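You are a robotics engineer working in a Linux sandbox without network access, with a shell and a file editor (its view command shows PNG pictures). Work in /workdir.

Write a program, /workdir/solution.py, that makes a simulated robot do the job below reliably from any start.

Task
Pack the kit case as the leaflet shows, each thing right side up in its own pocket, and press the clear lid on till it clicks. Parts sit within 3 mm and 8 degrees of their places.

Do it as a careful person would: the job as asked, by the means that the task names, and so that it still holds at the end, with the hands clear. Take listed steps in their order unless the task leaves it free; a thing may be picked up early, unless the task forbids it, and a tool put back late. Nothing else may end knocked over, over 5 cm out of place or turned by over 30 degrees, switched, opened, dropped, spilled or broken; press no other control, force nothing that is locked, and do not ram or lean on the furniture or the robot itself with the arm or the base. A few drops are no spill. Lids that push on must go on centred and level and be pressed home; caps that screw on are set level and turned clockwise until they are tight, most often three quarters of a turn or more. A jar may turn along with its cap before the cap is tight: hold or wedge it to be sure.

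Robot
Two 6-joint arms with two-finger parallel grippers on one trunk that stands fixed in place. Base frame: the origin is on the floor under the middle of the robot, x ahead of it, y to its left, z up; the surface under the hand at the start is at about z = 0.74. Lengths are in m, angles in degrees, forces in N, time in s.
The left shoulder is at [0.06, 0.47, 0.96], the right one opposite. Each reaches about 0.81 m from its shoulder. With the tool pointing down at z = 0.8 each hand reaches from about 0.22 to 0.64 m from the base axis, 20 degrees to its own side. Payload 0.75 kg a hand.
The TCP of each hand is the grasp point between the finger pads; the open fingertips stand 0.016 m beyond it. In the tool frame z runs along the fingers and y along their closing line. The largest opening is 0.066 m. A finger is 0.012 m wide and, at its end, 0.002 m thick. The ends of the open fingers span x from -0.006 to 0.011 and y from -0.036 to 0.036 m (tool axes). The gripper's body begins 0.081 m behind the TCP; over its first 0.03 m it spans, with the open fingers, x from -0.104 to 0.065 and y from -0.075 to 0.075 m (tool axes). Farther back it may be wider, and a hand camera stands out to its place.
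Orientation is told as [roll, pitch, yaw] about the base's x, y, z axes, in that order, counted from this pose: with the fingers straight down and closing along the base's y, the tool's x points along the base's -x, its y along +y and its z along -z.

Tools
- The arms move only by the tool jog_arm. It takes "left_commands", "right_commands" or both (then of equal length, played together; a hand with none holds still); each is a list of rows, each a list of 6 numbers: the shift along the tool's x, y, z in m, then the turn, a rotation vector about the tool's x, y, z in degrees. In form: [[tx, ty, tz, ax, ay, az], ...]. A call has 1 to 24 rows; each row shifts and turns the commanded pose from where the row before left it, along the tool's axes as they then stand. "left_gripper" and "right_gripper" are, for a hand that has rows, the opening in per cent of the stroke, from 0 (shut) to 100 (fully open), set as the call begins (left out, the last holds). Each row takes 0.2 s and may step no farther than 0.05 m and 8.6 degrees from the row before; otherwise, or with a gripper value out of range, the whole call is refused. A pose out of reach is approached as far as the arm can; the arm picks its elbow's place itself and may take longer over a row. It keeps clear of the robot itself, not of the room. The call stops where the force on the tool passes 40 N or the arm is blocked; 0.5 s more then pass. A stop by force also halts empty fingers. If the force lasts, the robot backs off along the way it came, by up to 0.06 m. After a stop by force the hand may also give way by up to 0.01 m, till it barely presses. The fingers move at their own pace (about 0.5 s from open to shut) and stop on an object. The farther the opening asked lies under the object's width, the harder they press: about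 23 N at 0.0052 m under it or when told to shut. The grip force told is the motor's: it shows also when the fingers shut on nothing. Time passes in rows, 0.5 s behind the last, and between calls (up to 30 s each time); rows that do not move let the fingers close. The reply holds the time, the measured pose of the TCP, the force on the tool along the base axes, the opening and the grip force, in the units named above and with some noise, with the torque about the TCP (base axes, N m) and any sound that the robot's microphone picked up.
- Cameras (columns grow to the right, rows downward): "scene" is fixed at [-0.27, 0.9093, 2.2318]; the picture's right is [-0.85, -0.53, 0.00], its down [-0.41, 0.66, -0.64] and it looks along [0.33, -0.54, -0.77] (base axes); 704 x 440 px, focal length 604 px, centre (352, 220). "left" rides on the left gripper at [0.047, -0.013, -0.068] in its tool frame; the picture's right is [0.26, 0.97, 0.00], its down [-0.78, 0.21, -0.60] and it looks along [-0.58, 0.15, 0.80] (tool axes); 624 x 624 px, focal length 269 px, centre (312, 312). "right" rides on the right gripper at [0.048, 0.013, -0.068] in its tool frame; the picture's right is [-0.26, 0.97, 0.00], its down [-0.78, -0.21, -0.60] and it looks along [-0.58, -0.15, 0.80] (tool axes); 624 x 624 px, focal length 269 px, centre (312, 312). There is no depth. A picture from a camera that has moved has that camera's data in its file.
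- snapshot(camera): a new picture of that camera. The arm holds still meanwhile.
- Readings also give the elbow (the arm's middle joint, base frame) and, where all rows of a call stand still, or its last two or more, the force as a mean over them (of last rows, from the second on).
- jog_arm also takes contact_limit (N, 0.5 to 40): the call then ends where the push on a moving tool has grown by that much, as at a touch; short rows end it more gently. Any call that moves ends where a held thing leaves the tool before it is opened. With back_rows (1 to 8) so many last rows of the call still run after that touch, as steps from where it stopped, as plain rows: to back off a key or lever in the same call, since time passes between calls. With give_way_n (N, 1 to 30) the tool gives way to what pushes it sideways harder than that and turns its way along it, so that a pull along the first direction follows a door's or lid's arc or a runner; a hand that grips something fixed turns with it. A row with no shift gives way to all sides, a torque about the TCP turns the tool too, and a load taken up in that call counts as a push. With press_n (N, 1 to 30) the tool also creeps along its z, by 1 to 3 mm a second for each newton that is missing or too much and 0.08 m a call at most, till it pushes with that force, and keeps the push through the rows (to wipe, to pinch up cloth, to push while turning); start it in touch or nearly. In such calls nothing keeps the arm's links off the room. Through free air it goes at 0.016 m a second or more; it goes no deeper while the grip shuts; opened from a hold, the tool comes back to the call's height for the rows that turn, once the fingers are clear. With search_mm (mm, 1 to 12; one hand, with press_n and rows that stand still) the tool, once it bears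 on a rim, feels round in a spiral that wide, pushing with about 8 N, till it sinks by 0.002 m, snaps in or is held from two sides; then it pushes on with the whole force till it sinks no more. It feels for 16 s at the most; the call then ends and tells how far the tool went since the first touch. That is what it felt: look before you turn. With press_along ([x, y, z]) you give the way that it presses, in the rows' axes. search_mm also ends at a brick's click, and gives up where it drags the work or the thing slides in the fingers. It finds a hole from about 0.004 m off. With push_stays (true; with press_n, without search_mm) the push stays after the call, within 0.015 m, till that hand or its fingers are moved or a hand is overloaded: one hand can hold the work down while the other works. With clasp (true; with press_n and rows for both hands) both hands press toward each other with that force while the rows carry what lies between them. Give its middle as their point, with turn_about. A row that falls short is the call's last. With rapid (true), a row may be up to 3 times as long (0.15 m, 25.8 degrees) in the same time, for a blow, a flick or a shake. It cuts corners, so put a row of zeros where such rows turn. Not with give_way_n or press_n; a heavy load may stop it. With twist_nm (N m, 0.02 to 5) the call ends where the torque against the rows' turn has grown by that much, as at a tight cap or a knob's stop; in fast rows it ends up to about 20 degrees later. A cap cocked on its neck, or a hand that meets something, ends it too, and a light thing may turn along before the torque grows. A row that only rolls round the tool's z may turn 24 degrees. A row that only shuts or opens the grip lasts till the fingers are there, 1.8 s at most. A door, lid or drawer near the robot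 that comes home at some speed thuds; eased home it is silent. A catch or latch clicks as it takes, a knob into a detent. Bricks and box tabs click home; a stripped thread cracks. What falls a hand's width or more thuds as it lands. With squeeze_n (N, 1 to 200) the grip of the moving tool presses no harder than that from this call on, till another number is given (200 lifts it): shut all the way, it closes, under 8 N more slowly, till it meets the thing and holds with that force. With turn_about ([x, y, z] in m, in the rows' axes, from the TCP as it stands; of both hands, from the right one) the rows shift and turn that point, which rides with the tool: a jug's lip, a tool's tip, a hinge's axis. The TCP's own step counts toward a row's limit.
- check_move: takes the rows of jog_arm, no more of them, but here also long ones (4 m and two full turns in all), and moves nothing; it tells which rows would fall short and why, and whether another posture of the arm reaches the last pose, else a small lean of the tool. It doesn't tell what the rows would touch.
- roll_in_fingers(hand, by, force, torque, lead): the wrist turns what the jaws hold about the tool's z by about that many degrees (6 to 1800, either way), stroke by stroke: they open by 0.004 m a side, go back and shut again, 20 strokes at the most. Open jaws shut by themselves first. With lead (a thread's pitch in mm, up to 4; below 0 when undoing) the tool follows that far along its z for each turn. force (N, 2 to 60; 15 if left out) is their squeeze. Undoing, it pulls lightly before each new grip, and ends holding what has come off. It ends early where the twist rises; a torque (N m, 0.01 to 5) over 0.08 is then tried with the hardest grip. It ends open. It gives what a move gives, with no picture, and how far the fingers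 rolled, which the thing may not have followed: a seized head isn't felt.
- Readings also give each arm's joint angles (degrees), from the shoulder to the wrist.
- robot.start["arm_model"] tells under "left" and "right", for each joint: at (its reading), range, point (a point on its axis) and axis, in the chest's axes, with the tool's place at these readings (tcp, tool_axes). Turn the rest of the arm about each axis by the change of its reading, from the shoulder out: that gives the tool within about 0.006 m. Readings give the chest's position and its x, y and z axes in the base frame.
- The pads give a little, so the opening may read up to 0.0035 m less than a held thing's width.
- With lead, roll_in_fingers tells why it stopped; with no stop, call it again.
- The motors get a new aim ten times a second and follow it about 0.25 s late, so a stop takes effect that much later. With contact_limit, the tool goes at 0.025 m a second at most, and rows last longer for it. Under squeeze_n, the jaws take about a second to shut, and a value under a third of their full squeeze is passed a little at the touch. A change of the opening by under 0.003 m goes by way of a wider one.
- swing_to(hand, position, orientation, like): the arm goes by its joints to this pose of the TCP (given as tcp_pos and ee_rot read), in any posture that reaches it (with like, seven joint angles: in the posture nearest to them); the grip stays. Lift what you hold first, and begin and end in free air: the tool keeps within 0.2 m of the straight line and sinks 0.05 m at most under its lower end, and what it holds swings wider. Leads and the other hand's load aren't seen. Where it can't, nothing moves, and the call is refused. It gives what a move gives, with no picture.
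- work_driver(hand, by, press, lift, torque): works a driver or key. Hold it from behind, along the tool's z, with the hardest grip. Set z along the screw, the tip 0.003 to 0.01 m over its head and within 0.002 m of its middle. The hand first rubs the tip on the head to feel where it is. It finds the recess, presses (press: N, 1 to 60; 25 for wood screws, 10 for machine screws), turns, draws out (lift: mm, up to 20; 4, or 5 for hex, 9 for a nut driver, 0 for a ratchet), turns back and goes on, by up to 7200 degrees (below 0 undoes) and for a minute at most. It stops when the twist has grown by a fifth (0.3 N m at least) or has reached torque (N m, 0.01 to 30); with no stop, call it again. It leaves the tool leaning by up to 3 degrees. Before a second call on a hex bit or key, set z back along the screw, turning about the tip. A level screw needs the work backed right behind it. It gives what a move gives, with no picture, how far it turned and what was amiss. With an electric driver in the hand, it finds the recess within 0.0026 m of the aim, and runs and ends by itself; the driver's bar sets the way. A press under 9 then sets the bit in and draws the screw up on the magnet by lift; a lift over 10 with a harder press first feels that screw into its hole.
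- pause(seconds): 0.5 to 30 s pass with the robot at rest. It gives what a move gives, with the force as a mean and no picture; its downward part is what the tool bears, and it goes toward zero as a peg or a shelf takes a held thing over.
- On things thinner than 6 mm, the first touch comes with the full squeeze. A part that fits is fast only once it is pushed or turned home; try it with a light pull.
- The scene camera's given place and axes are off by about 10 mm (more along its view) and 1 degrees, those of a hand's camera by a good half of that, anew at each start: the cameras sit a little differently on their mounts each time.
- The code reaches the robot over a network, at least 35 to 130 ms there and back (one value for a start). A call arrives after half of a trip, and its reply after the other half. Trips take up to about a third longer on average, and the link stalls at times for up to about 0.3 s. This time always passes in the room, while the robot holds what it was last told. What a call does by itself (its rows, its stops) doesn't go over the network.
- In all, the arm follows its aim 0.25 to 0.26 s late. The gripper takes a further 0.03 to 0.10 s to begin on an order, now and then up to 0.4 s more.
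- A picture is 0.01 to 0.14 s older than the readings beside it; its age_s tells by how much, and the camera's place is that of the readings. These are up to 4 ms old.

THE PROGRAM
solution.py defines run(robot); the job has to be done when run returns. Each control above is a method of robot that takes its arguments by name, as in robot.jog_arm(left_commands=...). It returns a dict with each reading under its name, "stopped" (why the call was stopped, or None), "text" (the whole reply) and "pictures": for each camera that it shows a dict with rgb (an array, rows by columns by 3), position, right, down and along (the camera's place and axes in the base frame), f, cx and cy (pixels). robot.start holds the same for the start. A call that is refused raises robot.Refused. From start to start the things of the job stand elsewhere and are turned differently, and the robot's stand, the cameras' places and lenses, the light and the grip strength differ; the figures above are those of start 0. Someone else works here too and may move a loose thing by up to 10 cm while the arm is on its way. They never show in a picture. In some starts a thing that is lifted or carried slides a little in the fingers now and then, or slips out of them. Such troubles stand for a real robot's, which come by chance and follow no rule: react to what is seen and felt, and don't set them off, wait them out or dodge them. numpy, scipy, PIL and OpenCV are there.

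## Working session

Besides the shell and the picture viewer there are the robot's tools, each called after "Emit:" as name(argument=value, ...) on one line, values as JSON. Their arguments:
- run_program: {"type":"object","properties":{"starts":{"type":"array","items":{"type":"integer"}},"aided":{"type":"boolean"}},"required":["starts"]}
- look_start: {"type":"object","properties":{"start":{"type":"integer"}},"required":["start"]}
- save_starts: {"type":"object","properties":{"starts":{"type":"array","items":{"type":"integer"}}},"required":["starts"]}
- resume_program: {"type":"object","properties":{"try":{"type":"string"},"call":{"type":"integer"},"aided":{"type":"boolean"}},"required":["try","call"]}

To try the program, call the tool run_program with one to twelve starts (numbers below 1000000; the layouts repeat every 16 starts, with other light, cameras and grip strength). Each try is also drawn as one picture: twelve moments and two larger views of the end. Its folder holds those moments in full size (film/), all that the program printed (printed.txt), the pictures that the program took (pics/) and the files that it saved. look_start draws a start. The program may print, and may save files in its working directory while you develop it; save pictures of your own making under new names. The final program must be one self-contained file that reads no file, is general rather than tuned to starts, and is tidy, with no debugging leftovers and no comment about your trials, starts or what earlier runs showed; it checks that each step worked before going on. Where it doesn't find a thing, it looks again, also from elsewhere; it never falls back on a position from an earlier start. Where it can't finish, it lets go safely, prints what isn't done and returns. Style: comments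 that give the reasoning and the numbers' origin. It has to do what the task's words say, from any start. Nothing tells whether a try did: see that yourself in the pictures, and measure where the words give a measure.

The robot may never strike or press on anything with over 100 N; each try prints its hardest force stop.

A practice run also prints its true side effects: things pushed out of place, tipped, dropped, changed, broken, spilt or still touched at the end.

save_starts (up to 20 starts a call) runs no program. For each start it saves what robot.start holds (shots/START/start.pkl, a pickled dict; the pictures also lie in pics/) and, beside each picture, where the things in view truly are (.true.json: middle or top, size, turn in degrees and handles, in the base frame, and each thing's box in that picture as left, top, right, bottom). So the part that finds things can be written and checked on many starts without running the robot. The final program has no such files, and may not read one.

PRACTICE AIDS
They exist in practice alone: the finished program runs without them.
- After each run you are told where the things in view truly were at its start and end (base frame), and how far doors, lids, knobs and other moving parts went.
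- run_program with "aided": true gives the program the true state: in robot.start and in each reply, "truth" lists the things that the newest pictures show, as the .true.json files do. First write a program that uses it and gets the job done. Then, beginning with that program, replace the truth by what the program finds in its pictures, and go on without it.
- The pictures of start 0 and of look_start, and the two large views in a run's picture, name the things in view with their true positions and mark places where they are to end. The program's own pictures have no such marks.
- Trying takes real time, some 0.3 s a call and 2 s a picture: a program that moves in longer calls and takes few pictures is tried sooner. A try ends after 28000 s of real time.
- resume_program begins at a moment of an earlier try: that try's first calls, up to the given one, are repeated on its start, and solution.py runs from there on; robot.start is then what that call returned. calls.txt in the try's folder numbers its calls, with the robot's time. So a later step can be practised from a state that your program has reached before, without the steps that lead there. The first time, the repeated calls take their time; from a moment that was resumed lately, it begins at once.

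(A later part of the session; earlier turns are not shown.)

```bash
cd /workdir; cat dev/src/10_base.py dev/src/20_arm.py dev/src/30_view.py
```

```text
"""Packs the kit case in the leaflet's order and presses its clear lid on.

The pockets leave 0.75 mm a side, while the arms are read some 10 mm and several degrees off.
So each arm is first calibrated against the case, whose pockets make a good target. Then every
part is found, taken, measured in the fingers, lined up over its pocket, set in and checked.
Lengths are in m and angles in radians, unless a comment says otherwise.
"""
from collections import Counter
from functools import lru_cache

import cv2
import numpy as np
from scipy.optimize import least_squares
from scipy.spatial.transform import Rotation

MM = 0.001
DEG = np.pi / 180
TABLE = 0.74  # The world is laid so that the table has this height; calibration takes up the rest.
SIDES = ("left", "right")


class Trouble(Exception):
    """A step did not work; the text says what was seen or felt."""


# ---------------------------------------------------------------- poses

def turn(vector):
    return Rotation.from_rotvec(np.reshape(vector, (-1, 3))).as_matrix().reshape(np.shape(vector) + (3,))


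def turn_vector(rotation):
    return Rotation.from_matrix(rotation).as_rotvec()


def about_z(angle):
    return turn(np.multiply.outer(angle, [0, 0, 1.0]))


def about_y(angle):
    return turn(np.multiply.outer(angle, [0, 1.0, 0]))


def pose(position=(0, 0, 0), rotation=np.eye(3)):
    """A 4 x 4 pose, or a stack of them."""
    position = np.asarray(position, float)
    out = np.zeros(np.broadcast_shapes(position.shape[:-1], rotation.shape[:-2]) + (4, 4))
    out[..., :3, :3], out[..., :3, 3], out[..., 3, 3] = rotation, position, 1
    return out


def level_pose(x, y, z, yaw=0.0):
    return pose([x, y, z], about_z(yaw))


def raised(place, height):
    return pose(np.multiply.outer(height, [0, 0, 1.0])) @ place


def inverse(place):
    return np.linalg.inv(place)


def carry(place, points):
    """Points given in a pose's own frame, in the frame that the pose stands in."""
    return np.asarray(points) @ np.swapaxes(place[..., :3, :3], -1, -2) + place[..., None, :3, 3]


def small_move(six):
    return pose(six[:3], turn(six[3:]))


def difference(a, b):
    """The shift and turn, in a's axes, that lead from pose a to pose b."""
    step = inverse(a) @ b
    return np.r_[step[:3, 3], turn_vector(step[:3, :3])]


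def yaw_of(place):
    return np.arctan2(place[1, 0], place[0, 0])


def levelled(place, z):
    return level_pose(*place[:2, 3], z, yaw_of(place))


def lean_of(place):
    return np.arccos(np.clip(place[2, 2], -1, 1))


def grid(*axes):
    """All combinations of shifts along x, y and z, given in mm."""
    return np.stack(np.meshgrid(*axes), -1).reshape(-1, 3) * MM


FINGERS_DOWN = np.diag([-1.0, 1.0, -1.0])


def hand_rotation(heading, tilt):
    """The fingers close along a level line; the camera looks, and the tips lean, toward heading."""
    return about_z(heading) @ about_y(-tilt) @ FINGERS_DOWN


# ---------------------------------------------------------------- the arm's geometry
# Links and joint ranges as robot.start["arm_model"] gives them; the ranges are kept a little
# short, the elbow short of straight (11 degrees) and the wrist's pitch short of its singularity.

SHOULDER = {"left": np.array([0.06, 0.47, 0.96]), "right": np.array([0.06, -0.47, 0.96])}
UPPER_ARM, FOREARM, HAND = np.array([0.06, 0, 0.3]), 0.3, 0.2
JOINTS_LOW = np.array([-165, -95, 24, -165, 14, -171]) * DEG
JOINTS_HIGH = np.array([165, 69.2, 168, 165, 121, 171]) * DEG


def chain(side, q):
    """The tool's pose, and each joint's axis and a point on it; q may be a stack of postures."""
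    swung = about_z(q[..., 0])
    upper = swung @ about_y(q[..., 1])
    fore = upper @ about_y(q[..., 2])
    rolled = fore @ about_z(q[..., 3])
    hand = rolled @ about_y(q[..., 4])
    elbow = SHOULDER[side] + upper @ UPPER_ARM
    wrist = elbow + fore[..., 2] * FOREARM
    axes = np.array([swung[..., 2], swung[..., 1], swung[..., 1], fore[..., 2], rolled[..., 1], hand[..., 2]])
    points = np.array(np.broadcast_arrays(SHOULDER[side], SHOULDER[side], elbow, wrist, wrist, wrist))
    return pose(wrist + hand[..., 2] * HAND, hand @ about_z(q[..., 5])), axes, points


def reach_to(place):
    """The level distance from the nearer shoulder."""
    return min(np.linalg.norm((place[:3, 3] - SHOULDER[side])[:2]) for side in SIDES)


def forward(side, q):
    return chain(side, q)[0]


def backward(side, tool):
    """Elbow-up joint angles for a tool pose or a stack of them; too far a pose straightens the elbow."""
    wrist = tool[..., :3, 3] - tool[..., :3, 2] * HAND - SHOULDER[side]
    swing = np.arctan2(wrist[..., 1], wrist[..., 0])
    out, up = np.hypot(wrist[..., 0], wrist[..., 1]), wrist[..., 2]
    span, upper = np.hypot(out, up), np.linalg.norm(UPPER_ARM)
    cosine = np.clip((upper ** 2 + span ** 2 - FOREARM ** 2) / (2 * upper * span), -1, 1)
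    lean = np.arctan2(out, up) - np.arccos(cosine)
    fore = np.arctan2(out - upper * np.sin(lean), up - upper * np.cos(lean))
    lift = lean - np.arctan2(UPPER_ARM[0], UPPER_ARM[2])
    m = np.swapaxes(about_z(swing) @ about_y(fore), -1, -2) @ tool[..., :3, :3]
    return np.stack([swing, lift, fore - lift, np.arctan2(m[..., 1, 2], m[..., 0, 2]),
                     np.arccos(np.clip(m[..., 2, 2], -1, 1)), np.arctan2(m[..., 2, 1], -m[..., 2, 0])], -1)


# ---------------------------------------------------------------- the gripper's shape
# Measured in its own and the other hand's camera, in tool axes (mm). A finger's sections from tip
# to root: z, x from and to, and how far its inner and outer face lie beyond half the opening.

FINGER = np.array([(16, -2, 8, 0, 2), (-20, -14, 18, 3, 17), (-35, -19, 22, 4.5, 24),
                   (-53, -26, 28, 6, 28), (-60, -25, 26, 7, 28)]) * MM
TIP = np.array([3, 0, 16]) * MM
BLOCKS = np.array([((-40, 32), (-80, 80), (-105, -75)),      # rail
                   ((-118, -60), (-33, 33), (-142, -93)),    # block on the far side
                   ((43, 67), (-27, 27), (-97, -73)),        # hand camera
                   ((-40, 40), (-40, 40), (-220, -105))]) * MM  # wrist
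FULL_GAP = 0.0661


def finger_corners(gap, sign):
    return np.array([(x, sign * (gap / 2 + y), z) for z, x0, x1, y0, y1 in FINGER
                     for x in (x0, x1) for y in (y0, y1)])


def block_points(block):
    """Points round the two faces of a block that lie across the fingers."""
    xs, ys = (np.linspace(low, high, int((high - low) / 0.012) + 2) for low, high in block[:2])
    return [(x, y, z) for z in block[2] for x in xs for y in ys if x in (xs[0], xs[-1]) or y in (ys[0], ys[-1])]


HOUSING = np.vstack([block_points(block) for block in BLOCKS])


@lru_cache
def gripper_points(gap):
    """Points all over the gripper, close enough together that no part fits between them."""
    points = []
    for z in np.r_[16:-20:-4, -20:-61:-8] * MM:
        x0, x1, y0, y1 = (np.interp(-z, -FINGER[:, 0], FINGER[:, k]) for k in range(1, 5))
        points += [(x, sign * (gap / 2 + y), z) for x in np.linspace(x0, x1, 4)
                   for y in (y0, (y0 + y1) / 2, y1) for sign in (-1, 1)]
    return np.vstack([points, HOUSING])


STAND_FRONT, STAND_TOP = 0.188, 0.912  # where check_move finds the robot's stand, and 12 mm to spare


def leeway(side, q):
    """How far the joints may turn till one ends or the hand meets the stand; below 0 is out of reach."""
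    points = carry(forward(side, q), HOUSING[::2])
    clear = np.maximum(points[..., 0] - STAND_FRONT, points[..., 2] - STAND_TOP).min(-1)
    return np.minimum(np.minimum(q - JOINTS_LOW, JOINTS_HIGH - q).min(-1), clear / HAND)


# ---------------------------------------------------------------- moving an arm
# A joint sticks until its command leads it by more than its friction, and gravity shifts that dead
# band. Measured by moving to and fro all over the table, in degrees: the band's half width, and
# what each metre of the arm's weighted lever adds to that width and to the band's middle.

FRICTION = np.array([0.16, 0.55, 0.6, 0.14, 0.24, 0.2]) * DEG
FRICTION_PER_LEVER = np.array([0, 0.85, 0, 0, 0, 0]) * DEG
SAG_PER_LEVER = np.array([0, -1.9, -0.8, -4.0, -2.2, 0]) * DEG
STILL = 0.03 * DEG  # Less than the readings resolve: such a joint is left stuck.
ROW_SHIFT, ROW_TURN, CALL_ROWS = 0.048, 8.3 * DEG, 24  # just inside what jog_arm takes


def read_tool(side, reply):
    rotation = Rotation.from_euler("xyz", reply[side + "_ee_rot"], degrees=True).as_matrix()
    return pose(reply[side + "_tcp_pos"], rotation @ FINGERS_DOWN)


def read_camera(picture):
    axes = np.array([picture["right"], picture["down"], picture["along"]]).T
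    return pose(picture["position"], Rotation.from_matrix(axes).as_matrix())


class Arm:
    """One arm, told where to go in true world poses.

    The truth differs from the readings by an offset in each joint, a small move of the arm's
    base and one of the camera on its mount: 18 numbers, which calibration fills in.
    """

    def __init__(self, robot, side):
        self.robot, self.side, self.reply = robot, side, robot.start
        self.read_mount = inverse(read_tool(side, robot.start)) @ read_camera(robot.start["pictures"][side])
        self.errors = np.zeros(18)
        self.mat_colour = None    # the table's mat in this hand's camera
        self.hold = None          # what the fingers hold
        self.sounds = ""          # all that was heard during this arm's calls
        self.command = None       # the pose that the next row starts from; None after a stop
        self.bias = np.zeros(6)   # what the friction model lacks at present, learnt move by move

    def true_pose(self, q, errors=None):
        errors = self.errors if errors is None else errors
        return self._base(errors) @ forward(self.side, q + errors[:6])

    def camera_pose(self, q, errors=None):
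        errors = self.errors if errors is None else errors
        return self.true_pose(q, errors) @ self.read_mount @ small_move(errors[12:])

    def joints_for(self, tool):
        return backward(self.side, inverse(self._base(self.errors)) @ tool) - self.errors[:6]

    def _base(self, errors):
        return pose(SHOULDER[self.side]) @ small_move(errors[6:12]) @ pose(-SHOULDER[self.side])

    @property
    def joints(self):
        return backward(self.side, read_tool(self.side, self.reply))

    @property
    def tool(self):
        return self.true_pose(self.joints)

    @property
    def gap(self):
        return self.reply[self.side + "_finger_gap"]

    def dead_band(self, q):
        """The middle and the half width of the range of leads at which the joints stay stuck."""
        tool, axes, points = chain(self.side, q)
        shoulder, elbow, wrist = points[1], points[2], points[3]
        masses = ((1, 0.6, (shoulder + elbow) / 2), (2, 0.6, (elbow + wrist) / 2),
                  (5, 1.0, (wrist + tool[:3, 3]) / 2))
        lever = sum(mass * -np.cross(axes, centre - points)[:, 2] * (np.arange(6) <= last)
                    for last, mass, centre in masses)
        return SAG_PER_LEVER * lever + self.bias, FRICTION + FRICTION_PER_LEVER * np.abs(lever)

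    def call(self, control, **arguments):
        try:
            self.reply = control(**arguments)
        except self.robot.Refused as refusal:
            raise Trouble(f"the {self.side} arm refused: {refusal}") from None
        self.sounds += str(self.reply.get("heard", ""))
        if self.reply["stopped"] or "out of reach" in self.reply["text"]:
            self.command = None
            note('   STOP', self.reply['stopped'], self.reply['text'].split('chest axes')[-1][60:400], self.reply['text'].split('time:')[0][:200])  # dev
        if self.reply["stopped"]:
            raise Trouble(f"the {self.side} arm {self.reply['stopped']}")

    def anchor(self):
        """Rows are relative; swing_to sets a known command, here one that holds the arm still."""
        self.bias = np.zeros(6)
        q = self.joints
        target = forward(self.side, np.clip(q + self.dead_band(q)[0], JOINTS_LOW - 2 * DEG, JOINTS_HIGH))
        angles = Rotation.from_matrix(target[:3, :3] @ FINGERS_DOWN).as_euler("xyz", degrees=True)
        try:
            self.call(self.robot.swing_to, hand=self.side, position=target[:3, 3].tolist(), orientation=angles.tolist())
            self.command = target
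        except Trouble:
            note('   ANCHOR FAILED')  # dev
            self.command = read_tool(self.side, self.reply)  # near enough: the next move's error is learnt

    def send(self, commands, gap=None, **options):
        """Plays joint commands, one a row, as far as they are in reach."""
        rows = []
        for q in commands:
            target = forward(self.side, q)
            step = difference(self.command, target)
            count = int(max(np.linalg.norm(step[:3]) / ROW_SHIFT, np.linalg.norm(step[3:]) / ROW_TURN)) + 1
            part = turn(step[3:] / count)
            shift = step[:3] / count
            for _ in range(count):
                rows.append(np.r_[shift, step[3:] / count / DEG].tolist())
                shift = part.T @ shift
            self.command = target
        if gap is not None:
            options[self.side + "_gripper"] = float(np.clip(100 * gap / FULL_GAP, 0, 100))
        for first in range(0, len(rows), CALL_ROWS):
            if self.command is not None:
                self.call(self.robot.jog_arm, **{self.side + "_commands": rows[first:first + CALL_ROWS]}, **options)

    def follow(self, path, gap=None, free=True, **options):
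        """Leads each joint along the path by the edge of its dead band, then eases it to the middle.

        A joint that need not move keeps its command. In free air, what is left of the error
        teaches the bias.
        """
        if self.command is None:
            self.anchor()
        at, way, kept, commands = self.joints, np.zeros(6), backward(self.side, self.command), []
        for q in path:
            moving = np.abs(q - at) > STILL
            way, at = np.where(moving, np.sign(q - at), way), np.where(moving, q, at)
            middle, width = self.dead_band(q)
            commands.append(np.where(way == 0, kept, q + middle + way * width))
        self.send(commands + [commands[-1], commands[-1] - way * width], gap, **options)
        if free and self.command is not None:
            self.bias += 0.5 * np.clip(path[-1] - self.joints, -0.6 * DEG, 0.6 * DEG) * (way != 0)

    def straight(self, goal, speed=0.02, start=None):
        """Joint angles along a straight line, speed metres a row, the last row a short one."""
        start = self.tool if start is None else start
        step = difference(start, goal)
        count = int(max(np.linalg.norm(step[:3]) / speed, np.linalg.norm(step[3:]) / (7 * DEG))) + 1
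        shares = np.arange(1, count + 1) / count
        if count > 1:
            shares = np.r_[shares[:-1], 1 - 0.25 / count, 1]
        path = self.joints_for(np.array([start @ small_move(step * share) for share in shares]))
        return list(np.clip(path, JOINTS_LOW - 3 * DEG, JOINTS_HIGH + 0.8 * DEG))

    def go(self, goal, speed=0.02, gap=None, **options):
        self.follow(self.straight(goal, speed), gap, **options)

    def reach(self, goal, within, gap=None):
        """Goes there, and makes up for what friction has left, up to twice."""
        self.go(goal, gap=gap)
        for _ in range(2):
            if np.linalg.norm(self.tool[:3, 3] - goal[:3, 3]) > within:
                self.go(goal)

    def set_gap(self, gap, **options):
        """Works the fingers alone; two still rows and the call's own wait give them their time."""
        if self.command is None:
            self.anchor()
        self.send([backward(self.side, self.command)] * 2, gap, **options)

    def relax(self):
        """Takes all push out of the joints, where they stand."""
        q = self.joints
        if self.command is None:
            self.anchor()
        else:
            self.send([q + self.dead_band(q)[0]])


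# ---------------------------------------------------------------- pictures

def sample(image, pixels):
    """Values of an image at an array of (column, row) places of two or more dimensions."""
    flat = np.ascontiguousarray(pixels, np.float32).reshape(pixels.shape[0], -1, 2)
    values = cv2.remap(image, flat, None, cv2.INTER_LINEAR, borderValue=0)
    return values.reshape(pixels.shape[:-1] + image.shape[2:])


class View:
    """One picture of a hand camera, with the joint angles that it was taken at."""

    def __init__(self, arm, picture, gap):
        self.arm = arm
        self.joints = backward(arm.side, read_camera(picture) @ inverse(arm.read_mount))
        self.rgb = picture["rgb"]
        self.focal = picture["f"]
        self.centre = np.array([picture["cx"], picture["cy"]]) - 0.5  # pixel middles count from 0
        self.gap, self._paints = gap, {}
        self.update()

    def update(self):
        """Takes over the arm's latest calibration, and marks what the fingers hide."""
        self.tool, self.camera = self.arm.true_pose(self.joints), self.arm.camera_pose(self.joints)
        self.open = self.without([carry(self.tool, finger_corners(self.gap, sign)) for sign in (-1, 1)], 6,
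                                 np.pad(np.ones(np.subtract(self.rgb.shape[:2], 6), np.uint8), 3))

    def project(self, points):
        """Pixels of world points; those behind the camera land far outside the picture."""
        local = (points - self.camera[:3, 3]) @ self.camera[:3, :3]
        return local[..., :2] / np.maximum(local[..., 2:], 0.004) * self.focal + self.centre

    def without(self, bodies, border, mask=None):
        """The mask of open pixels, less the convex bodies (sets of world points) and a border."""
        mask = (self.open if mask is None else mask).copy()
        for points in bodies:
            ahead = (points - self.camera[:3, 3]) @ self.camera[:3, 2] > 0.004
            if ahead.sum() > 2:
                hull = cv2.convexHull(np.clip(self.project(points[ahead]), -5000, 5000).round().astype(np.int32))
                cv2.fillConvexPoly(mask, hull, 0)
                cv2.polylines(mask, [hull], True, 0, 2 * border + 1)
        return mask

    def painted(self, paint):
        """1 where the picture has that paint, else 0."""
        if paint not in self._paints:
            balanced = cv2.GaussianBlur(self.rgb * (MAT_TINT / self.arm.mat_colour).astype(np.float32), (3, 3), 0.6)
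            hue, saturation, value = cv2.split(cv2.cvtColor(balanced, cv2.COLOR_RGB2HSV))
            (h0, h1), (s0, s1), (v0, v1) = paint
            in_hue = (hue >= h0) & (hue <= h1) if h0 < h1 else (hue >= h0) | (hue <= h1)
            self._paints[paint] = (in_hue & (saturation >= s0) & (saturation <= s1)
                                   & (value >= v0) & (value <= v1)).astype(np.int8)
        return self._paints[paint].astype(np.float32)

    def from_above(self, image, corner, size, cell, height):
        """The image as it lies on a level plane: columns run along x and rows along y from corner."""
        lens = np.array([[self.focal, 0, self.centre[0]], [0, self.focal, self.centre[1]], [0, 0, 1]])
        plane = np.c_[[cell, 0, 0], [0, cell, 0], np.r_[corner, height] - self.camera[:3, 3]]
        mapping = lens @ self.camera[:3, :3].T @ plane
        out = cv2.warpPerspective(image, mapping, size, flags=cv2.INTER_LINEAR | cv2.WARP_INVERSE_MAP)
        ahead = np.add.outer(mapping[2, 1] * np.arange(size[1]), mapping[2, 0] * np.arange(size[0])) + mapping[2, 2]
        out[ahead < 0.02] = 0
        return out


def look(arm):
    return View(arm, arm.robot.snapshot(camera=arm.side)["pictures"][arm.side], arm.gap)


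# ---------------------------------------------------------------- fitting outlines to edges
# An outline is an array with a row for each point: its place and tangent in the thing's own frame,
# and +1 or -1 where the right or left of the tangent (seen from above) must be the brighter, else 0.

def circle(radius, z, count=32, centre=(0, 0), sign=0):
    angle = np.arange(count) * 2 * np.pi / count
    c, s, one = np.cos(angle), np.sin(angle), np.ones(count)
    return np.c_[centre[0] + radius * c, centre[1] + radius * s, z * one, -s, c, 0 * one, sign * one]


def segment(start, end, count, sign=0):
    """Points along a straight edge, clear of its two corners."""
    start, run = np.asarray(start, float), np.subtract(end, start)
    places = start + np.outer((np.arange(count) + 1) / (count + 1), run)
    return np.c_[places, np.tile(np.r_[run / np.linalg.norm(run), sign], (count, 1))]


def corners(length, width, z, centre=(0, 0)):
    return np.array([(centre[0] + a * length / 2, centre[1] + b * width / 2, z)
                     for a, b in ((1, -1), (1, 1), (-1, 1), (-1, -1))])


def rectangle(length, width, z, spacing, centre=(0, 0), sign=0):
    points = corners(length, width, z, centre)
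    return np.vstack([segment(a, b, max(3, int(np.linalg.norm(b - a) / spacing)), sign)
                      for a, b in zip(points, np.roll(points, -1, 0))])


def moved(place, outline):
    return np.c_[carry(place, outline[:, :3]), outline[:, 3:6] @ place[:3, :3].T, outline[:, 6]]


def find_edges(view, mask, place, outline, reach):
    """Looks reach pixels to either side of each outline point for the best edge.

    Returns for the points in open view: their world places, the image normals, the edges'
    offsets in pixels and their contrast as a share of the brightness there.
    """
    points, tangents = carry(place, outline[:, :3]), outline[:, 3:6] @ place[:3, :3].T
    pixels = view.project(points)
    along = view.project(points + 0.1 * MM * tangents) - pixels
    along /= np.linalg.norm(along, axis=1, keepdims=True) + 1e-12
    normals = np.c_[-along[:, 1], along[:, 0]]
    seen = sample(mask, pixels[:, None] + normals[:, None] * np.array([-2, 0, 2])[:, None]).min(1) > 0
    points, pixels, along, normals, signs = (a[seen] for a in (points, pixels, along, normals, outline[:, 6]))
    if not seen.any():
        return points, normals, np.zeros(0), np.zeros(0)
    steps = np.arange(-reach - 2, reach + 2.01, 0.5)
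    line = pixels[:, None] + normals[:, None] * steps[:, None]
    profile = sum(sample(view.rgb, line + k * along[:, None]).astype(float) for k in (-1, 0, 1)) / 3
    rise = profile[:, 4:] + profile[:, 3:-1] - profile[:, 1:-3] - profile[:, :-4]
    step = np.where(signs[:, None] == 0, np.sqrt((rise ** 2).mean(2)), signs[:, None] * rise.mean(2)) / 2
    step = np.maximum(step, 0) * (sample(mask, line[:, 2:-2]) > 0)
    steps = steps[2:-2]
    peak = (step[:, 1:-1] >= step[:, :-2]) & (step[:, 1:-1] > step[:, 2:])
    best = (step[:, 1:-1] * peak * np.exp(-0.5 * (steps[1:-1] / reach) ** 2)).argmax(1) + 1
    rows = np.arange(len(best))
    before, top, after = (step[rows, best + k] for k in (-1, 0, 1))
    offsets = steps[best] + 0.25 * (after - before) / np.maximum(2 * top - before - after, 1e-6)
    contrast = top * peak[rows, best - 1] / (profile[rows, best + 2].mean(1) + 25)
    return points, normals, np.clip(offsets, -reach - 1, reach + 1), contrast


class Fit:
    """Moves a thing's pose until its outline lies on the edges in one or more views.

    outline_from(eye) gives the outline as seen from a place in the thing's frame. doubt holds the
    expected error of the first guess, three shifts and three turns in the thing's axes; 0 holds
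    one fast. reaches are the search widths in pixels, from coarse to fine.
    """

    def __init__(self, views, masks, outline_from, guess, doubt, reaches, least_contrast=0.06):
        self.place = guess
        prior = 1 / np.maximum(doubt, 1e-7) ** 2
        for reach in reaches:
            slopes, offsets, contrast = self._measure(views, masks, outline_from, reach)
            clear = np.clip(contrast / least_contrast - 1, 0, 1)
            so_far, move = difference(guess, self.place), np.zeros(6)
            noise = max(0.4, reach / 4)
            for spread in (2, 1.4, 1, 1):  # ever less patience with edges that belong to other things
                weights = clear / (1 + ((offsets - slopes @ move) / (spread * noise)) ** 2) ** 2 / noise ** 2
                self.information = slopes.T @ (slopes * weights[:, None])
                move = np.linalg.solve(self.information + np.diag(prior),
                                       slopes.T @ (weights * offsets) - prior * so_far)
            self.place = self.place @ small_move(move)
        self.seen = len(offsets)
        misses = np.abs(offsets - slopes @ move)[contrast > least_contrast]
        self.hits = int((misses < 1.0).sum())
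        self.closeness = np.exp(-(misses / 0.8) ** 2).sum() / max(self.seen, 1)
        self.share = self.hits / max(self.seen, 1)

    def _measure(self, views, masks, outline_from, reach):
        found = []
        for view, mask in zip(views, masks):
            outline = outline_from((inverse(self.place) @ view.camera)[:3, 3])
            points, normals, offsets, contrast = find_edges(view, mask, self.place, outline, reach)
            local = (points - view.camera[:3, 3]) @ view.camera[:3, :3]
            pull = np.c_[normals, -(normals * local[:, :2]).sum(1) / local[:, 2]] * view.focal / local[:, 2:]
            pull = pull @ view.camera[:3, :3].T @ self.place[:3, :3]
            found.append((np.c_[pull, np.cross(carry(inverse(self.place), points), pull)], offsets, contrast))
        return (np.concatenate(column) for column in zip(*found))
```

```bash
cd /workdir; cat dev/src/40_case.py dev/src/50_parts.py
```

```text
# ---------------------------------------------------------------- the case
# Its frame has the origin in the middle of the foam's top, x along the long side and y toward the
# row of boxes. Sizes (mm) were measured from many calibrated pictures of the empty case.

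FOAM, TRAY = (260 * MM, 170 * MM), (268 * MM, 178 * MM)
FOAM_TOP, TRAY_RIM, POCKET_DEPTH = TABLE + 22 * MM, TABLE + 12 * MM, 12 * MM
PLAY = 0.72 * MM  # between a part and its pocket, a side


class Kind:
    """A sort of part: a block of length x width x height (mm), or with no width a round one.

    paint is that of its top face; spot, if any, the paint and radius of a mark in its middle.
    bevel is that of its edges, cap the height of its lid; mark is a circle (radius) or a rectangle
    (length and width) in the middle of its top.
    """

    def __init__(self, name, length, width, height, paint, spot=None, bevel=0.5, cap=0.0, mark=()):
        self.name, self.round, self.paint, self.spot = name, width is None, paint, spot
        self.length, self.width, self.height = length * MM, (width or length) * MM, height * MM
        self.bevel, self.cap, self.mark = bevel * MM, cap * MM, np.multiply(mark, MM)


# A paint is the range of hue (degrees), saturation and value in a picture that is balanced by the
# table's mat, the mat's value being 1. Each is two to three times as wide as the spread seen.
DARK = ((0, 360), (0, 1), (0, 0.56))
MAT = ((190, 214), (0.15, 0.36), (0.66, 1.3))
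MAT_TINT = np.array([0.76, 0.91, 1.0])
RED = Kind("red switch box", 72, 20, 23, ((350, 12), (0.35, 1), (0.75, 9)))
BROWN = Kind("brown switch box", 72, 20, 23, ((13, 33), (0.2, 0.7), (0.45, 1.02)))
BLUE = Kind("blue switch box", 72, 20, 23, ((208, 230), (0.45, 1), (0.9, 9)))
PACK = Kind("controller pack", 40, 26, 23, ((0, 360), (0, 0.13), (1.05, 9)), (((208, 235), (0.3, 1), (0.4, 1.2)), 5),
            mark=(16.4, 10.1))
TIN = Kind("cable tin", 50, None, 24, ((115, 155), (0.22, 1), (0.5, 9)), bevel=1.2, cap=8)
SEAT = Kind("ball seat", 44, None, 22, DARK, (DARK, 9), bevel=0.1, mark=(17.9,))
BALL = Kind("ball", 34, None, 34, ((250, 285), (0.25, 1), (0.4, 9)))
LUBE = Kind("lube pot", 28, None, 28, ((44, 70), (0.25, 1), (0.95, 9)), bevel=1, cap=9)
VIAL = Kind("screw vial", 19, None, 40, ((13, 38), (0.33, 1), (0.98, 9)), bevel=1, cap=9.8)
KNOB = Kind("knob", 22, None, 22, ((34, 70), (0.2, 1), (0.6, 9)), (((0, 360), (0, 1), (0, 0.7)), 5),
            bevel=1, mark=(6.4,))
LEG = Kind("tenting leg", 16, None, 34, DARK, bevel=1, cap=3.6)
RING = Kind("spare ring", 42, None, 5, DARK, (MAT, 8))  # not on the leaflet: only to be kept clear of


class Pocket:
    def __init__(self, kind, x, y, yaw=0.0):
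        self.kind, self.filled = kind, False
        self.tried = False  # whether a part has been brought here
        self.place = level_pose(x * MM, y * MM, 0, yaw)
        self.content = raised(self.place, -POCKET_DEPTH)  # where its part sits within the play

    def outline(self):
        """The pocket's lip in the case's frame: dark inside, bright foam outside."""
        kind = self.kind
        lip = (circle(kind.length / 2 + PLAY, 0, sign=1) if kind.round else
               rectangle(kind.length + 2 * PLAY, kind.width + 2 * PLAY, 0, 4 * MM, sign=1))
        return moved(self.place, lip)


class Case:
    def __init__(self):
        self.place = None
        # In the leaflet's order: its steps 2, 3 and 4.
        self.pockets = [Pocket(RED, -85.35, 60.25), Pocket(BROWN, 0, 60.25), Pocket(BLUE, 85.35, 60.25),
                        Pocket(TIN, 6.0, 0), Pocket(SEAT, -52.2, 0), Pocket(BALL, -102.4, 0),
                        Pocket(PACK, 62.2, 0, 90 * DEG), Pocket(PACK, 104.4, 0, 90 * DEG),
                        Pocket(LUBE, 106.4, -60.2), Pocket(VIAL, 71.3, -60.2),
                        *(Pocket(KNOB, x, -60.2) for x in (39.15, 7.0)),
                        *(Pocket(LEG, x, -60.2) for x in (-24.1, -52.2, -80.3, -108.4))]

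    def outline(self):
        return np.vstack([rectangle(*FOAM, 0, 5 * MM, sign=-1)]
                         + [pocket.outline() for pocket in self.pockets if not pocket.filled])

    def fit(self, view, guess, doubt, reaches, mask=None):
        outline = self.outline()
        return Fit([view], [view.open if mask is None else mask], lambda eye: outline, guess, doubt, reaches)

    def _pattern(self, yaw, cell, size):
        """Bright foam, dark empty pockets and dark tray from above, and where the pattern counts."""
        grid = (np.indices((size, size)).T - (size - 1) / 2) * cell
        local = np.dstack([grid, np.zeros((size, size))]) @ about_z(yaw)
        beyond = (np.abs(local[..., :2]) - np.array(FOAM) / 2).max(2)
        pattern, counts = np.where(beyond < 0, 1, -1).astype(np.float32), beyond < 5 * MM
        for pocket in self.pockets:
            own, kind = carry(inverse(pocket.place), local)[..., :2], pocket.kind
            out = (np.linalg.norm(own, axis=2) - kind.length / 2 if kind.round else
                   (np.abs(own) - [kind.length / 2, kind.width / 2]).max(2))
            pattern[out < 0] = -1
            counts &= (out > 3 * MM) | (not pocket.filled)
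        return (pattern - pattern[counts].mean()) * counts

    def search(self, view, mask=None):
        """Finds the case anywhere in a view, by its pattern and then by its edges; else None."""
        cell, size, corner = 3 * MM, 113, np.array([0.0, -0.7])
        grey = np.log(view.rgb.mean(2, dtype=np.float32) + 15)
        top = view.from_above(grey, corner, (330, 440), cell, FOAM_TOP)
        seen = view.from_above((view.open if mask is None else mask).astype(np.float32), corner, (330, 440), cell, FOAM_TOP) > 0.99
        around = cv2.blur(top * seen, (25, 25)) / (cv2.blur(seen.astype(np.float32), (25, 25)) + 1e-3)
        relief = np.clip(top - around, -0.2, 0.2) * seen
        matches = []
        for yaw in np.arange(0, 360, 4) * DEG:
            _, score, _, at = cv2.minMaxLoc(cv2.matchTemplate(relief, self._pattern(yaw, cell, size), cv2.TM_CCORR))
            matches.append((score, *(corner + (np.array(at) + (size - 1) / 2) * cell), yaw))
        fits = [self.fit(view, level_pose(x, y, FOAM_TOP, yaw), ROUGH_CASE, (9, 7, 5, 4, 3, 2, 2), mask)
                for _, x, y, yaw in sorted(matches, reverse=True)[:4]]
        best = max(fits, key=lambda fit: fit.hits)
        return best if best.hits > 80 and best.share > 0.6 else None


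# The task gives some millimetres and up to 6 degrees for an arm that is not calibrated.
ROUGH_CASE = np.array([0.015, 0.015, 0.015, 0.08, 0.08, 0.08])
ERROR_SIZES = np.repeat([2 * DEG, 2 * DEG, 5 * MM, 0.5 * DEG, 6 * MM, 0.5 * DEG], 3)


class Calibration:
    """Solves for both arms' errors and the case's place from sightings of the case."""

    def __init__(self, arms):
        self.arms, self.sightings = arms, []

    def add(self, view, fit):
        """Keeps where the case lies from the camera, weighted by how well the picture tells it."""
        floor = np.diag(np.repeat([0.1 * MM, 0.03 * DEG], 3) ** 2)  # the readings' own steadiness
        spread = np.linalg.inv(fit.information + np.diag(1 / ROUGH_CASE ** 2)) + floor
        self.sightings.append((view.arm, view.joints, inverse(view.camera) @ fit.place,
                               np.linalg.cholesky(np.linalg.inv(spread)).T))

    def solve(self, case):
        """Updates the arms and the case. Sound sightings fit within 6 of their sigmas, and the errors within 3."""
        def errors_of(arm, values):
            return values[:18] if arm.side == "left" else values[18:36]

        def misfits(values):
            place = level_pose(*values[36:38], FOAM_TOP, values[38])
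            return np.array([weight @ difference(arm.camera_pose(q, errors_of(arm, values)) @ seen, place)
                             for arm, q, seen, weight in self.sightings])

        start = np.r_[self.arms["left"].errors, self.arms["right"].errors, case.place[:2, 3], yaw_of(case.place)]
        values = least_squares(lambda v: np.r_[misfits(v).ravel(), v[:36] / np.tile(ERROR_SIZES, 2)], start,
                               x_scale=0.01, ftol=1e-4).x
        note('calibration', len(self.sightings), np.sqrt((misfits(values) ** 2).mean(1)).max(), np.abs(values[:36] / np.tile(ERROR_SIZES, 2)).max()) if len(self.sightings) % 8 == 0 else 0  # dev
        if np.sqrt((misfits(values) ** 2).mean(1)).max() > 25 or np.abs(values[:36] / np.tile(ERROR_SIZES, 2)).max() > 6:
            raise Trouble("the views of the case do not agree")
        for arm in self.arms.values():
            arm.errors = errors_of(arm, values)
        case.place = level_pose(*values[36:38], FOAM_TOP, values[38])


# ---------------------------------------------------------------- the parts
# A part's frame has its origin in the middle of its foot, z up and x along its length.

def body_points(kind):
    """Points whose convex hull is the part."""
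    if kind is BALL:
        radius = kind.length / 2
        return np.vstack([circle(radius * np.sin(a), radius * (1 - np.cos(a)), 12)[:, :3]
                          for a in np.linspace(0, np.pi, 7)])
    if kind.round:
        return np.vstack([circle(kind.length / 2, z, 16)[:, :3] for z in (0, kind.height)])
    return np.vstack([corners(kind.length, kind.width, z) for z in (0, kind.height)])


@lru_cache
def sharp_edges(kind):
    """The part's edges as if they had no bevel, with the normals of the two faces that meet there."""
    up, radius, height = np.array([0, 0, 1.0]), kind.length / 2 - 0.1 * MM, kind.height
    rims = [circle(radius, z, 48) if kind.round else rectangle(kind.length, kind.width, z, 2 * MM) for z in (height, 0)]
    edges = [(rim, np.tile(way * up, (len(rim), 1)), np.cross(rim[:, 3:6], up)) for rim, way in zip(rims, (1, -1))]
    for corner in [] if kind.round else corners(kind.length, kind.width, 0):
        normals = np.diag(np.sign(corner))
        edges.append((segment(corner, corner + height * up, 6), np.tile(normals[0], (6, 1)), np.tile(normals[1], (6, 1))))
    return [np.vstack(column) for column in zip(*edges)]


def part_outline(kind, eye):
    """The edges of a part that show from eye."""
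    radius, height = kind.length / 2, kind.height
    if kind is LID:
        return lid_outline(eye)
    if kind is BALL:
        sight = eye - [0, 0, radius]
        share = radius / np.linalg.norm(sight)
        rim = circle(radius * np.sqrt(1 - share ** 2), radius * share, 48)
        axes = Rotation.align_vectors([sight], [[0, 0, 1]])[0].as_matrix()
        return np.c_[rim[:, :3] @ axes.T + [0, 0, radius], rim[:, 3:6] @ axes.T, rim[:, 6]]

    def facing(edge, normals):
        rays = eye - edge[:, :3]
        return (rays * normals).sum(1) / np.linalg.norm(rays, axis=1)

    edge, one, other = sharp_edges(kind)
    a, b = facing(edge, one), facing(edge, other)
    # Against the background, a bevel shows the border that it has with the face seen more edge on.
    rim = edge - np.pad(np.where((np.abs(a) > np.abs(b))[:, None], one, other) * kind.bevel, ((0, 0), (0, 4)))
    outline = [rim[a * b < 0]]
    if kind is HANDLE:  # well rounded and of one colour: it shows no other edges
        return outline[0]
    if not kind.cap:  # between two faces that both show, if the narrower is clear of the rim beside it
        crease = edge - np.pad((other if kind.round else (one + other) / 2) * kind.bevel, ((0, 0), (0, 4)))
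        outline.append(crease[np.minimum(a, b) * height > 2 * MM][::1 if kind.round else 2])
    else:
        seam = circle(radius - 0.1 * MM, height - kind.cap, 48)
        outline.append(seam[facing(seam, np.cross(seam[:, 3:6], [0, 0, 1])) * (kind.cap - kind.bevel) > 0.8 * MM])
    if len(kind.mark):
        outline.append(circle(*kind.mark, height, 32) if kind.round else rectangle(*kind.mark, height, 2 * MM))
    away = np.hypot(eye[0], eye[1])
    if kind.round and away > radius + 0.15 * eye[2]:
        for angle in np.arctan2(eye[1], eye[0]) + np.array([-1, 1]) * np.arccos(radius / away):
            at = (radius - 0.1 * MM) * np.array([np.cos(angle), np.sin(angle)])
            outline.append(segment([*at, 0], [*at, height], 10))
    return np.vstack(outline)


def fit_part(kind, views, masks, guess, doubt, reaches, sunk=0.0):
    """sunk is how much of the part's foot a pocket hides."""
    def shown(eye):
        outline = part_outline(kind, eye)
        return outline[outline[:, 2] > sunk - 0.1 * MM]

    return Fit(views, masks, shown, guess, doubt, reaches)


def best_fit(kind, views, masks, guess, doubt, shifts, sunk=0.0):
    """Of the fits begun at several shifts from the guess, the closest that does not stray far beyond the doubt."""
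    def merit(fit):
        return fit.closeness - 0.02 * ((difference(guess, fit.place) / np.maximum(doubt, MM)) ** 2).sum()

    return max((fit_part(kind, views, masks, guess @ pose(shift), doubt, (7, 5, 3, 2, 2), sunk) for shift in shifts), key=merit)


def likeness(kind, views, masks, place):
    """About 1 where the kind's top face shows at that place, near 0 where not; None if out of view."""
    top = kind.height * (0.5 if kind is BALL else 1)
    if kind.round:
        face, beyond = circle(kind.length * 0.36, top, 24), circle(kind.length / 2 + 5 * MM, top, 24)
    else:
        face, beyond = (rectangle(kind.length + grow, kind.width + grow, top, 3 * MM) for grow in (-4 * MM, 8 * MM))
    tests = [(face, kind.paint), (beyond, kind.paint)]
    if kind.spot:
        tests.append((circle(kind.spot[1] * MM * 0.7, top, 12), kind.spot[0]))
    shares = []
    for points, paint in tests:
        seen, matching = 0, 0
        for view, mask in zip(views, masks):
            pixels = view.project(carry(place, points[:, :3]))[None]
            shown = sample(mask, pixels) > 0
            if shown.any():
                seen, matching = seen + shown.sum(), matching + sample(view.painted(paint), pixels)[shown].sum()
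        if seen < 0.3 * len(points):
            return None
        shares.append(matching / seen)
    return (shares[0] - shares[1]) * (0.25 + 0.75 * shares[2] if kind.spot else 1)


# ---------------------------------------------------------------- searching the table
# Maps of the table: columns run along x and rows along y.

MAP_CORNER, MAP_CELL, MAP_SIZE = np.array([0.0, -0.84]), 2 * MM, (520, 800)
ON_TABLE = np.array([6 * MM, 6 * MM, 1.5 * MM, 0, 0, 0.15])  # doubt for a thing known to stand level


def to_cells(points):
    return (np.asarray(points)[..., :2] - MAP_CORNER) / MAP_CELL


def from_cells(column, row):
    return MAP_CORNER + np.array([column, row]) * MAP_CELL


def disc(radius):
    reach = int(radius / MAP_CELL) + 1
    return (np.hypot(*(np.indices((2 * reach + 1,) * 2) - reach)) * MAP_CELL <= radius).astype(np.uint8)


def fill(chart, points, value):
    """Sets the convex hull of world points to that value in a map."""
    cv2.fillConvexPoly(chart, cv2.convexHull((to_cells(points) * 16).astype(np.int32)), value, shift=4)


def mosaic(views, masks, images, height):
    """The mean of the views' images on a level plane, and how well each cell is seen.

    A view counts up to 55 degrees off the vertical, and the more the steeper it looks.
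    """
    total, weight = np.zeros(MAP_SIZE[::-1], np.float32), np.zeros(MAP_SIZE[::-1], np.float32)
    for view, mask, image in zip(views, masks, images):
        rows, columns = np.indices(mask.shape, np.float32)
        rays = np.dstack([(columns - view.centre[0]) / view.focal, (rows - view.centre[1]) / view.focal, rows * 0 + 1])
        steep = -(rays @ view.camera[2, :3]) / np.linalg.norm(rays, axis=2)
        trust = (np.maximum(steep - 0.57, 0) * mask).astype(np.float32)
        flat = view.from_above(np.dstack([trust * image.astype(np.float32), trust]), MAP_CORNER, MAP_SIZE, MAP_CELL, height)
        total, weight = total + flat[..., 0], weight + flat[..., 1]
    return total / (weight + 1e-4), weight


def steep_views(views, masks, point):
    """Those views, and their masks, that look down on a point within 52 degrees of the vertical."""
    near = [k for k, view in enumerate(views)
            if np.linalg.norm(view.camera[:2, 3] - point[:2]) < 1.3 * (view.camera[2, 3] - point[2])]
    return [views[k] for k in near], [masks[k] for k in near]


def search_parts(kind, views, masks, count, base=TABLE):
    """Up to count places where that kind stands upright, the most convincing first."""
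    top = base + kind.height * (0.5 if kind is BALL else 1)
    paint, weight = mosaic(views, masks, [view.painted(kind.paint) for view in views], top)
    inner, outer = disc(kind.length / 2), disc(kind.length / 2 + 7 * MM)
    inner = np.pad(inner, (len(outer) - len(inner)) // 2).astype(np.float32)
    area = inner.sum() if kind.round else kind.length * kind.width / MAP_CELL ** 2
    response = cv2.filter2D(paint, -1, inner / area - (outer - inner) / (outer - inner).sum())
    found = []
    for _ in range(count + 5):
        _, best, _, at = cv2.minMaxLoc(response)
        if best < 0.15:
            break
        cv2.circle(response, at, int(kind.length * 0.6 / MAP_CELL), 0, -1)
        centre, yaw = from_cells(*at), 0.0
        if not kind.round:  # the paint's own middle and long axis
            cells = np.argwhere(paint > 0.3)[:, ::-1]
            cells = cells[np.linalg.norm(cells - at, axis=1) * MAP_CELL < np.hypot(kind.length, kind.width) * 0.55]
            if len(cells) < 10:
                continue
            middle, (a, b), angle = cv2.minAreaRect(cells.astype(np.float32))
            centre, yaw = from_cells(*middle), (angle + 90 * (a < b)) * DEG
        shown = steep_views(views, masks, np.r_[centre, top])
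        if not shown[0]:
            continue
        fit = fit_part(kind, *shown, level_pose(*centre, base, yaw), ON_TABLE * [1, 1, 1, 1, 1, not kind.round], (5, 3, 2, 2))
        score = (likeness(kind, *shown, fit.place) or 0) * fit.share
        if score > 0.25 and all(np.linalg.norm(fit.place[:2, 3] - other[:2, 3]) > kind.width * 0.8 for _, other in found):
            found.append((score, level_pose(*fit.place[:2, 3], base, yaw_of(fit.place))))
    return sorted(found, key=lambda entry: -entry[0])[:count]


# ---------------------------------------------------------------- the lid and the leaflet
# The lid is a clear box as large as the tray, with a dark band round its foot and a dark handle.
# Its frame is in the middle of the foot, x along the long side.

LID_WALL, LID_HEIGHT = 3.2 * MM, 47.6 * MM
BAND_LOW, BAND_HIGH = 1.6 * MM, 5.4 * MM
HANDLE = Kind("handle", 69.4, 15.5, 22.5, DARK, bevel=1.2)
LID = Kind("lid", 70, 17, 70, DARK)  # as the fingers know it: by its handle
# The leaflet is a sheet that leans back from the robot; its frame is in the middle of its foot.
LEAFLET_WIDTH, LEAFLET_SLOPE, LEAFLET_LEAN = 0.41, 0.30, 29 * DEG
PAPER = ((0, 360), (0, 0.17), (0.8, 9))


def lid_outline(eye):
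    """The two edges that bound the dark band on each side as seen from eye, and the handle's rim."""
    top = pose([0, 0, LID_HEIGHT])
    foot, edges = corners(*TRAY, 0), [moved(top, part_outline(HANDLE, eye - top[:3, 3]))]
    for a, b in zip(foot, np.roll(foot, -1, 0)):
        length = np.linalg.norm(b - a)
        outward = np.cross(b - a, [0, 0, 1]) / length
        heights = (BAND_LOW, BAND_HIGH) if outward @ (eye - a) > 0 else (BAND_HIGH, BAND_LOW)
        for inset, z, sign in zip((0, LID_WALL), heights, (1, -1)):
            shift = np.array([0, 0, z]) - outward * inset
            edges.append(segment(a + shift, b + shift, int(length / (6 * MM)), sign))
    return np.vstack(edges)


def best_match(chart, pattern, yaws, size):
    """The level place (x, y, yaw) at which a pattern, given as a function of x and y, suits a map best."""
    grid = (np.indices((size, size)).T - (size - 1) / 2) * MAP_CELL
    padded, best = np.pad(chart, size // 2), (-np.inf,)
    for yaw in yaws:
        template = pattern(*np.moveaxis(grid @ about_z(yaw)[:2, :2], -1, 0)).astype(np.float32)
        _, score, _, at = cv2.minMaxLoc(cv2.matchTemplate(padded, template / np.abs(template).sum(), cv2.TM_CCORR))
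        best = max(best, (score, *from_cells(*at), yaw))
    return best


def search_lid(views, masks):
    """The lid standing on the table, found by its band, a thin dark rectangle; else None."""
    grey, weight = mosaic(views, masks, [view.rgb.mean(2) / view.arm.mat_colour.mean() for view in views],
                          TABLE + (BAND_LOW + BAND_HIGH) / 2)
    grey[weight < 0.01] = 1
    valleys = np.minimum(cv2.morphologyEx(grey, cv2.MORPH_BLACKHAT, disc(7 * MM)), 0.15)
    _, x, y, yaw = best_match(
        cv2.GaussianBlur(valleys, (0, 0), 1),
        lambda x, y: np.abs(np.maximum(np.abs(x) - TRAY[0] / 2, np.abs(y) - TRAY[1] / 2) + LID_WALL / 2) < 2 * MM,
        np.arange(0, 180, 2.5) * DEG, 165)
    fit = Fit(views, masks, lid_outline, level_pose(x, y, TABLE, yaw), ON_TABLE, (5, 3, 2, 2))
    return fit if fit.hits > 100 and fit.share > 0.4 else None


def search_leaflet(views, masks):
    """The leaflet's foot: a long strip of paper with the mat before it and beyond its ends."""
    paper, _ = mosaic(views, masks, [view.painted(PAPER) - view.painted(MAT) for view in views], TABLE + 8 * MM)

    def pattern(x, y):
        strip, across = (x > 0) & (x < 0.012), np.abs(y) - LEAFLET_WIDTH / 2
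        return (strip & (across < 0)) * 1.0 - ((x < -0.006) & (x > -0.018) & (across < 0)) - (strip & (across > 0) & (across < 0.03))

    score, x, y, yaw = best_match(paper, pattern, np.arange(-40, 41, 2) * DEG, 241)
    return level_pose(x, y, TABLE, yaw) if score > 0.3 else None


def leaflet_points(leaflet):
    back, top = LEAFLET_SLOPE * np.sin(LEAFLET_LEAN), LEAFLET_SLOPE * np.cos(LEAFLET_LEAN)
    return carry(leaflet, [(x, side * LEAFLET_WIDTH / 2, z) for x, z in ((0, 0), (back, top), (back, 0)) for side in (-1, 1)])
```

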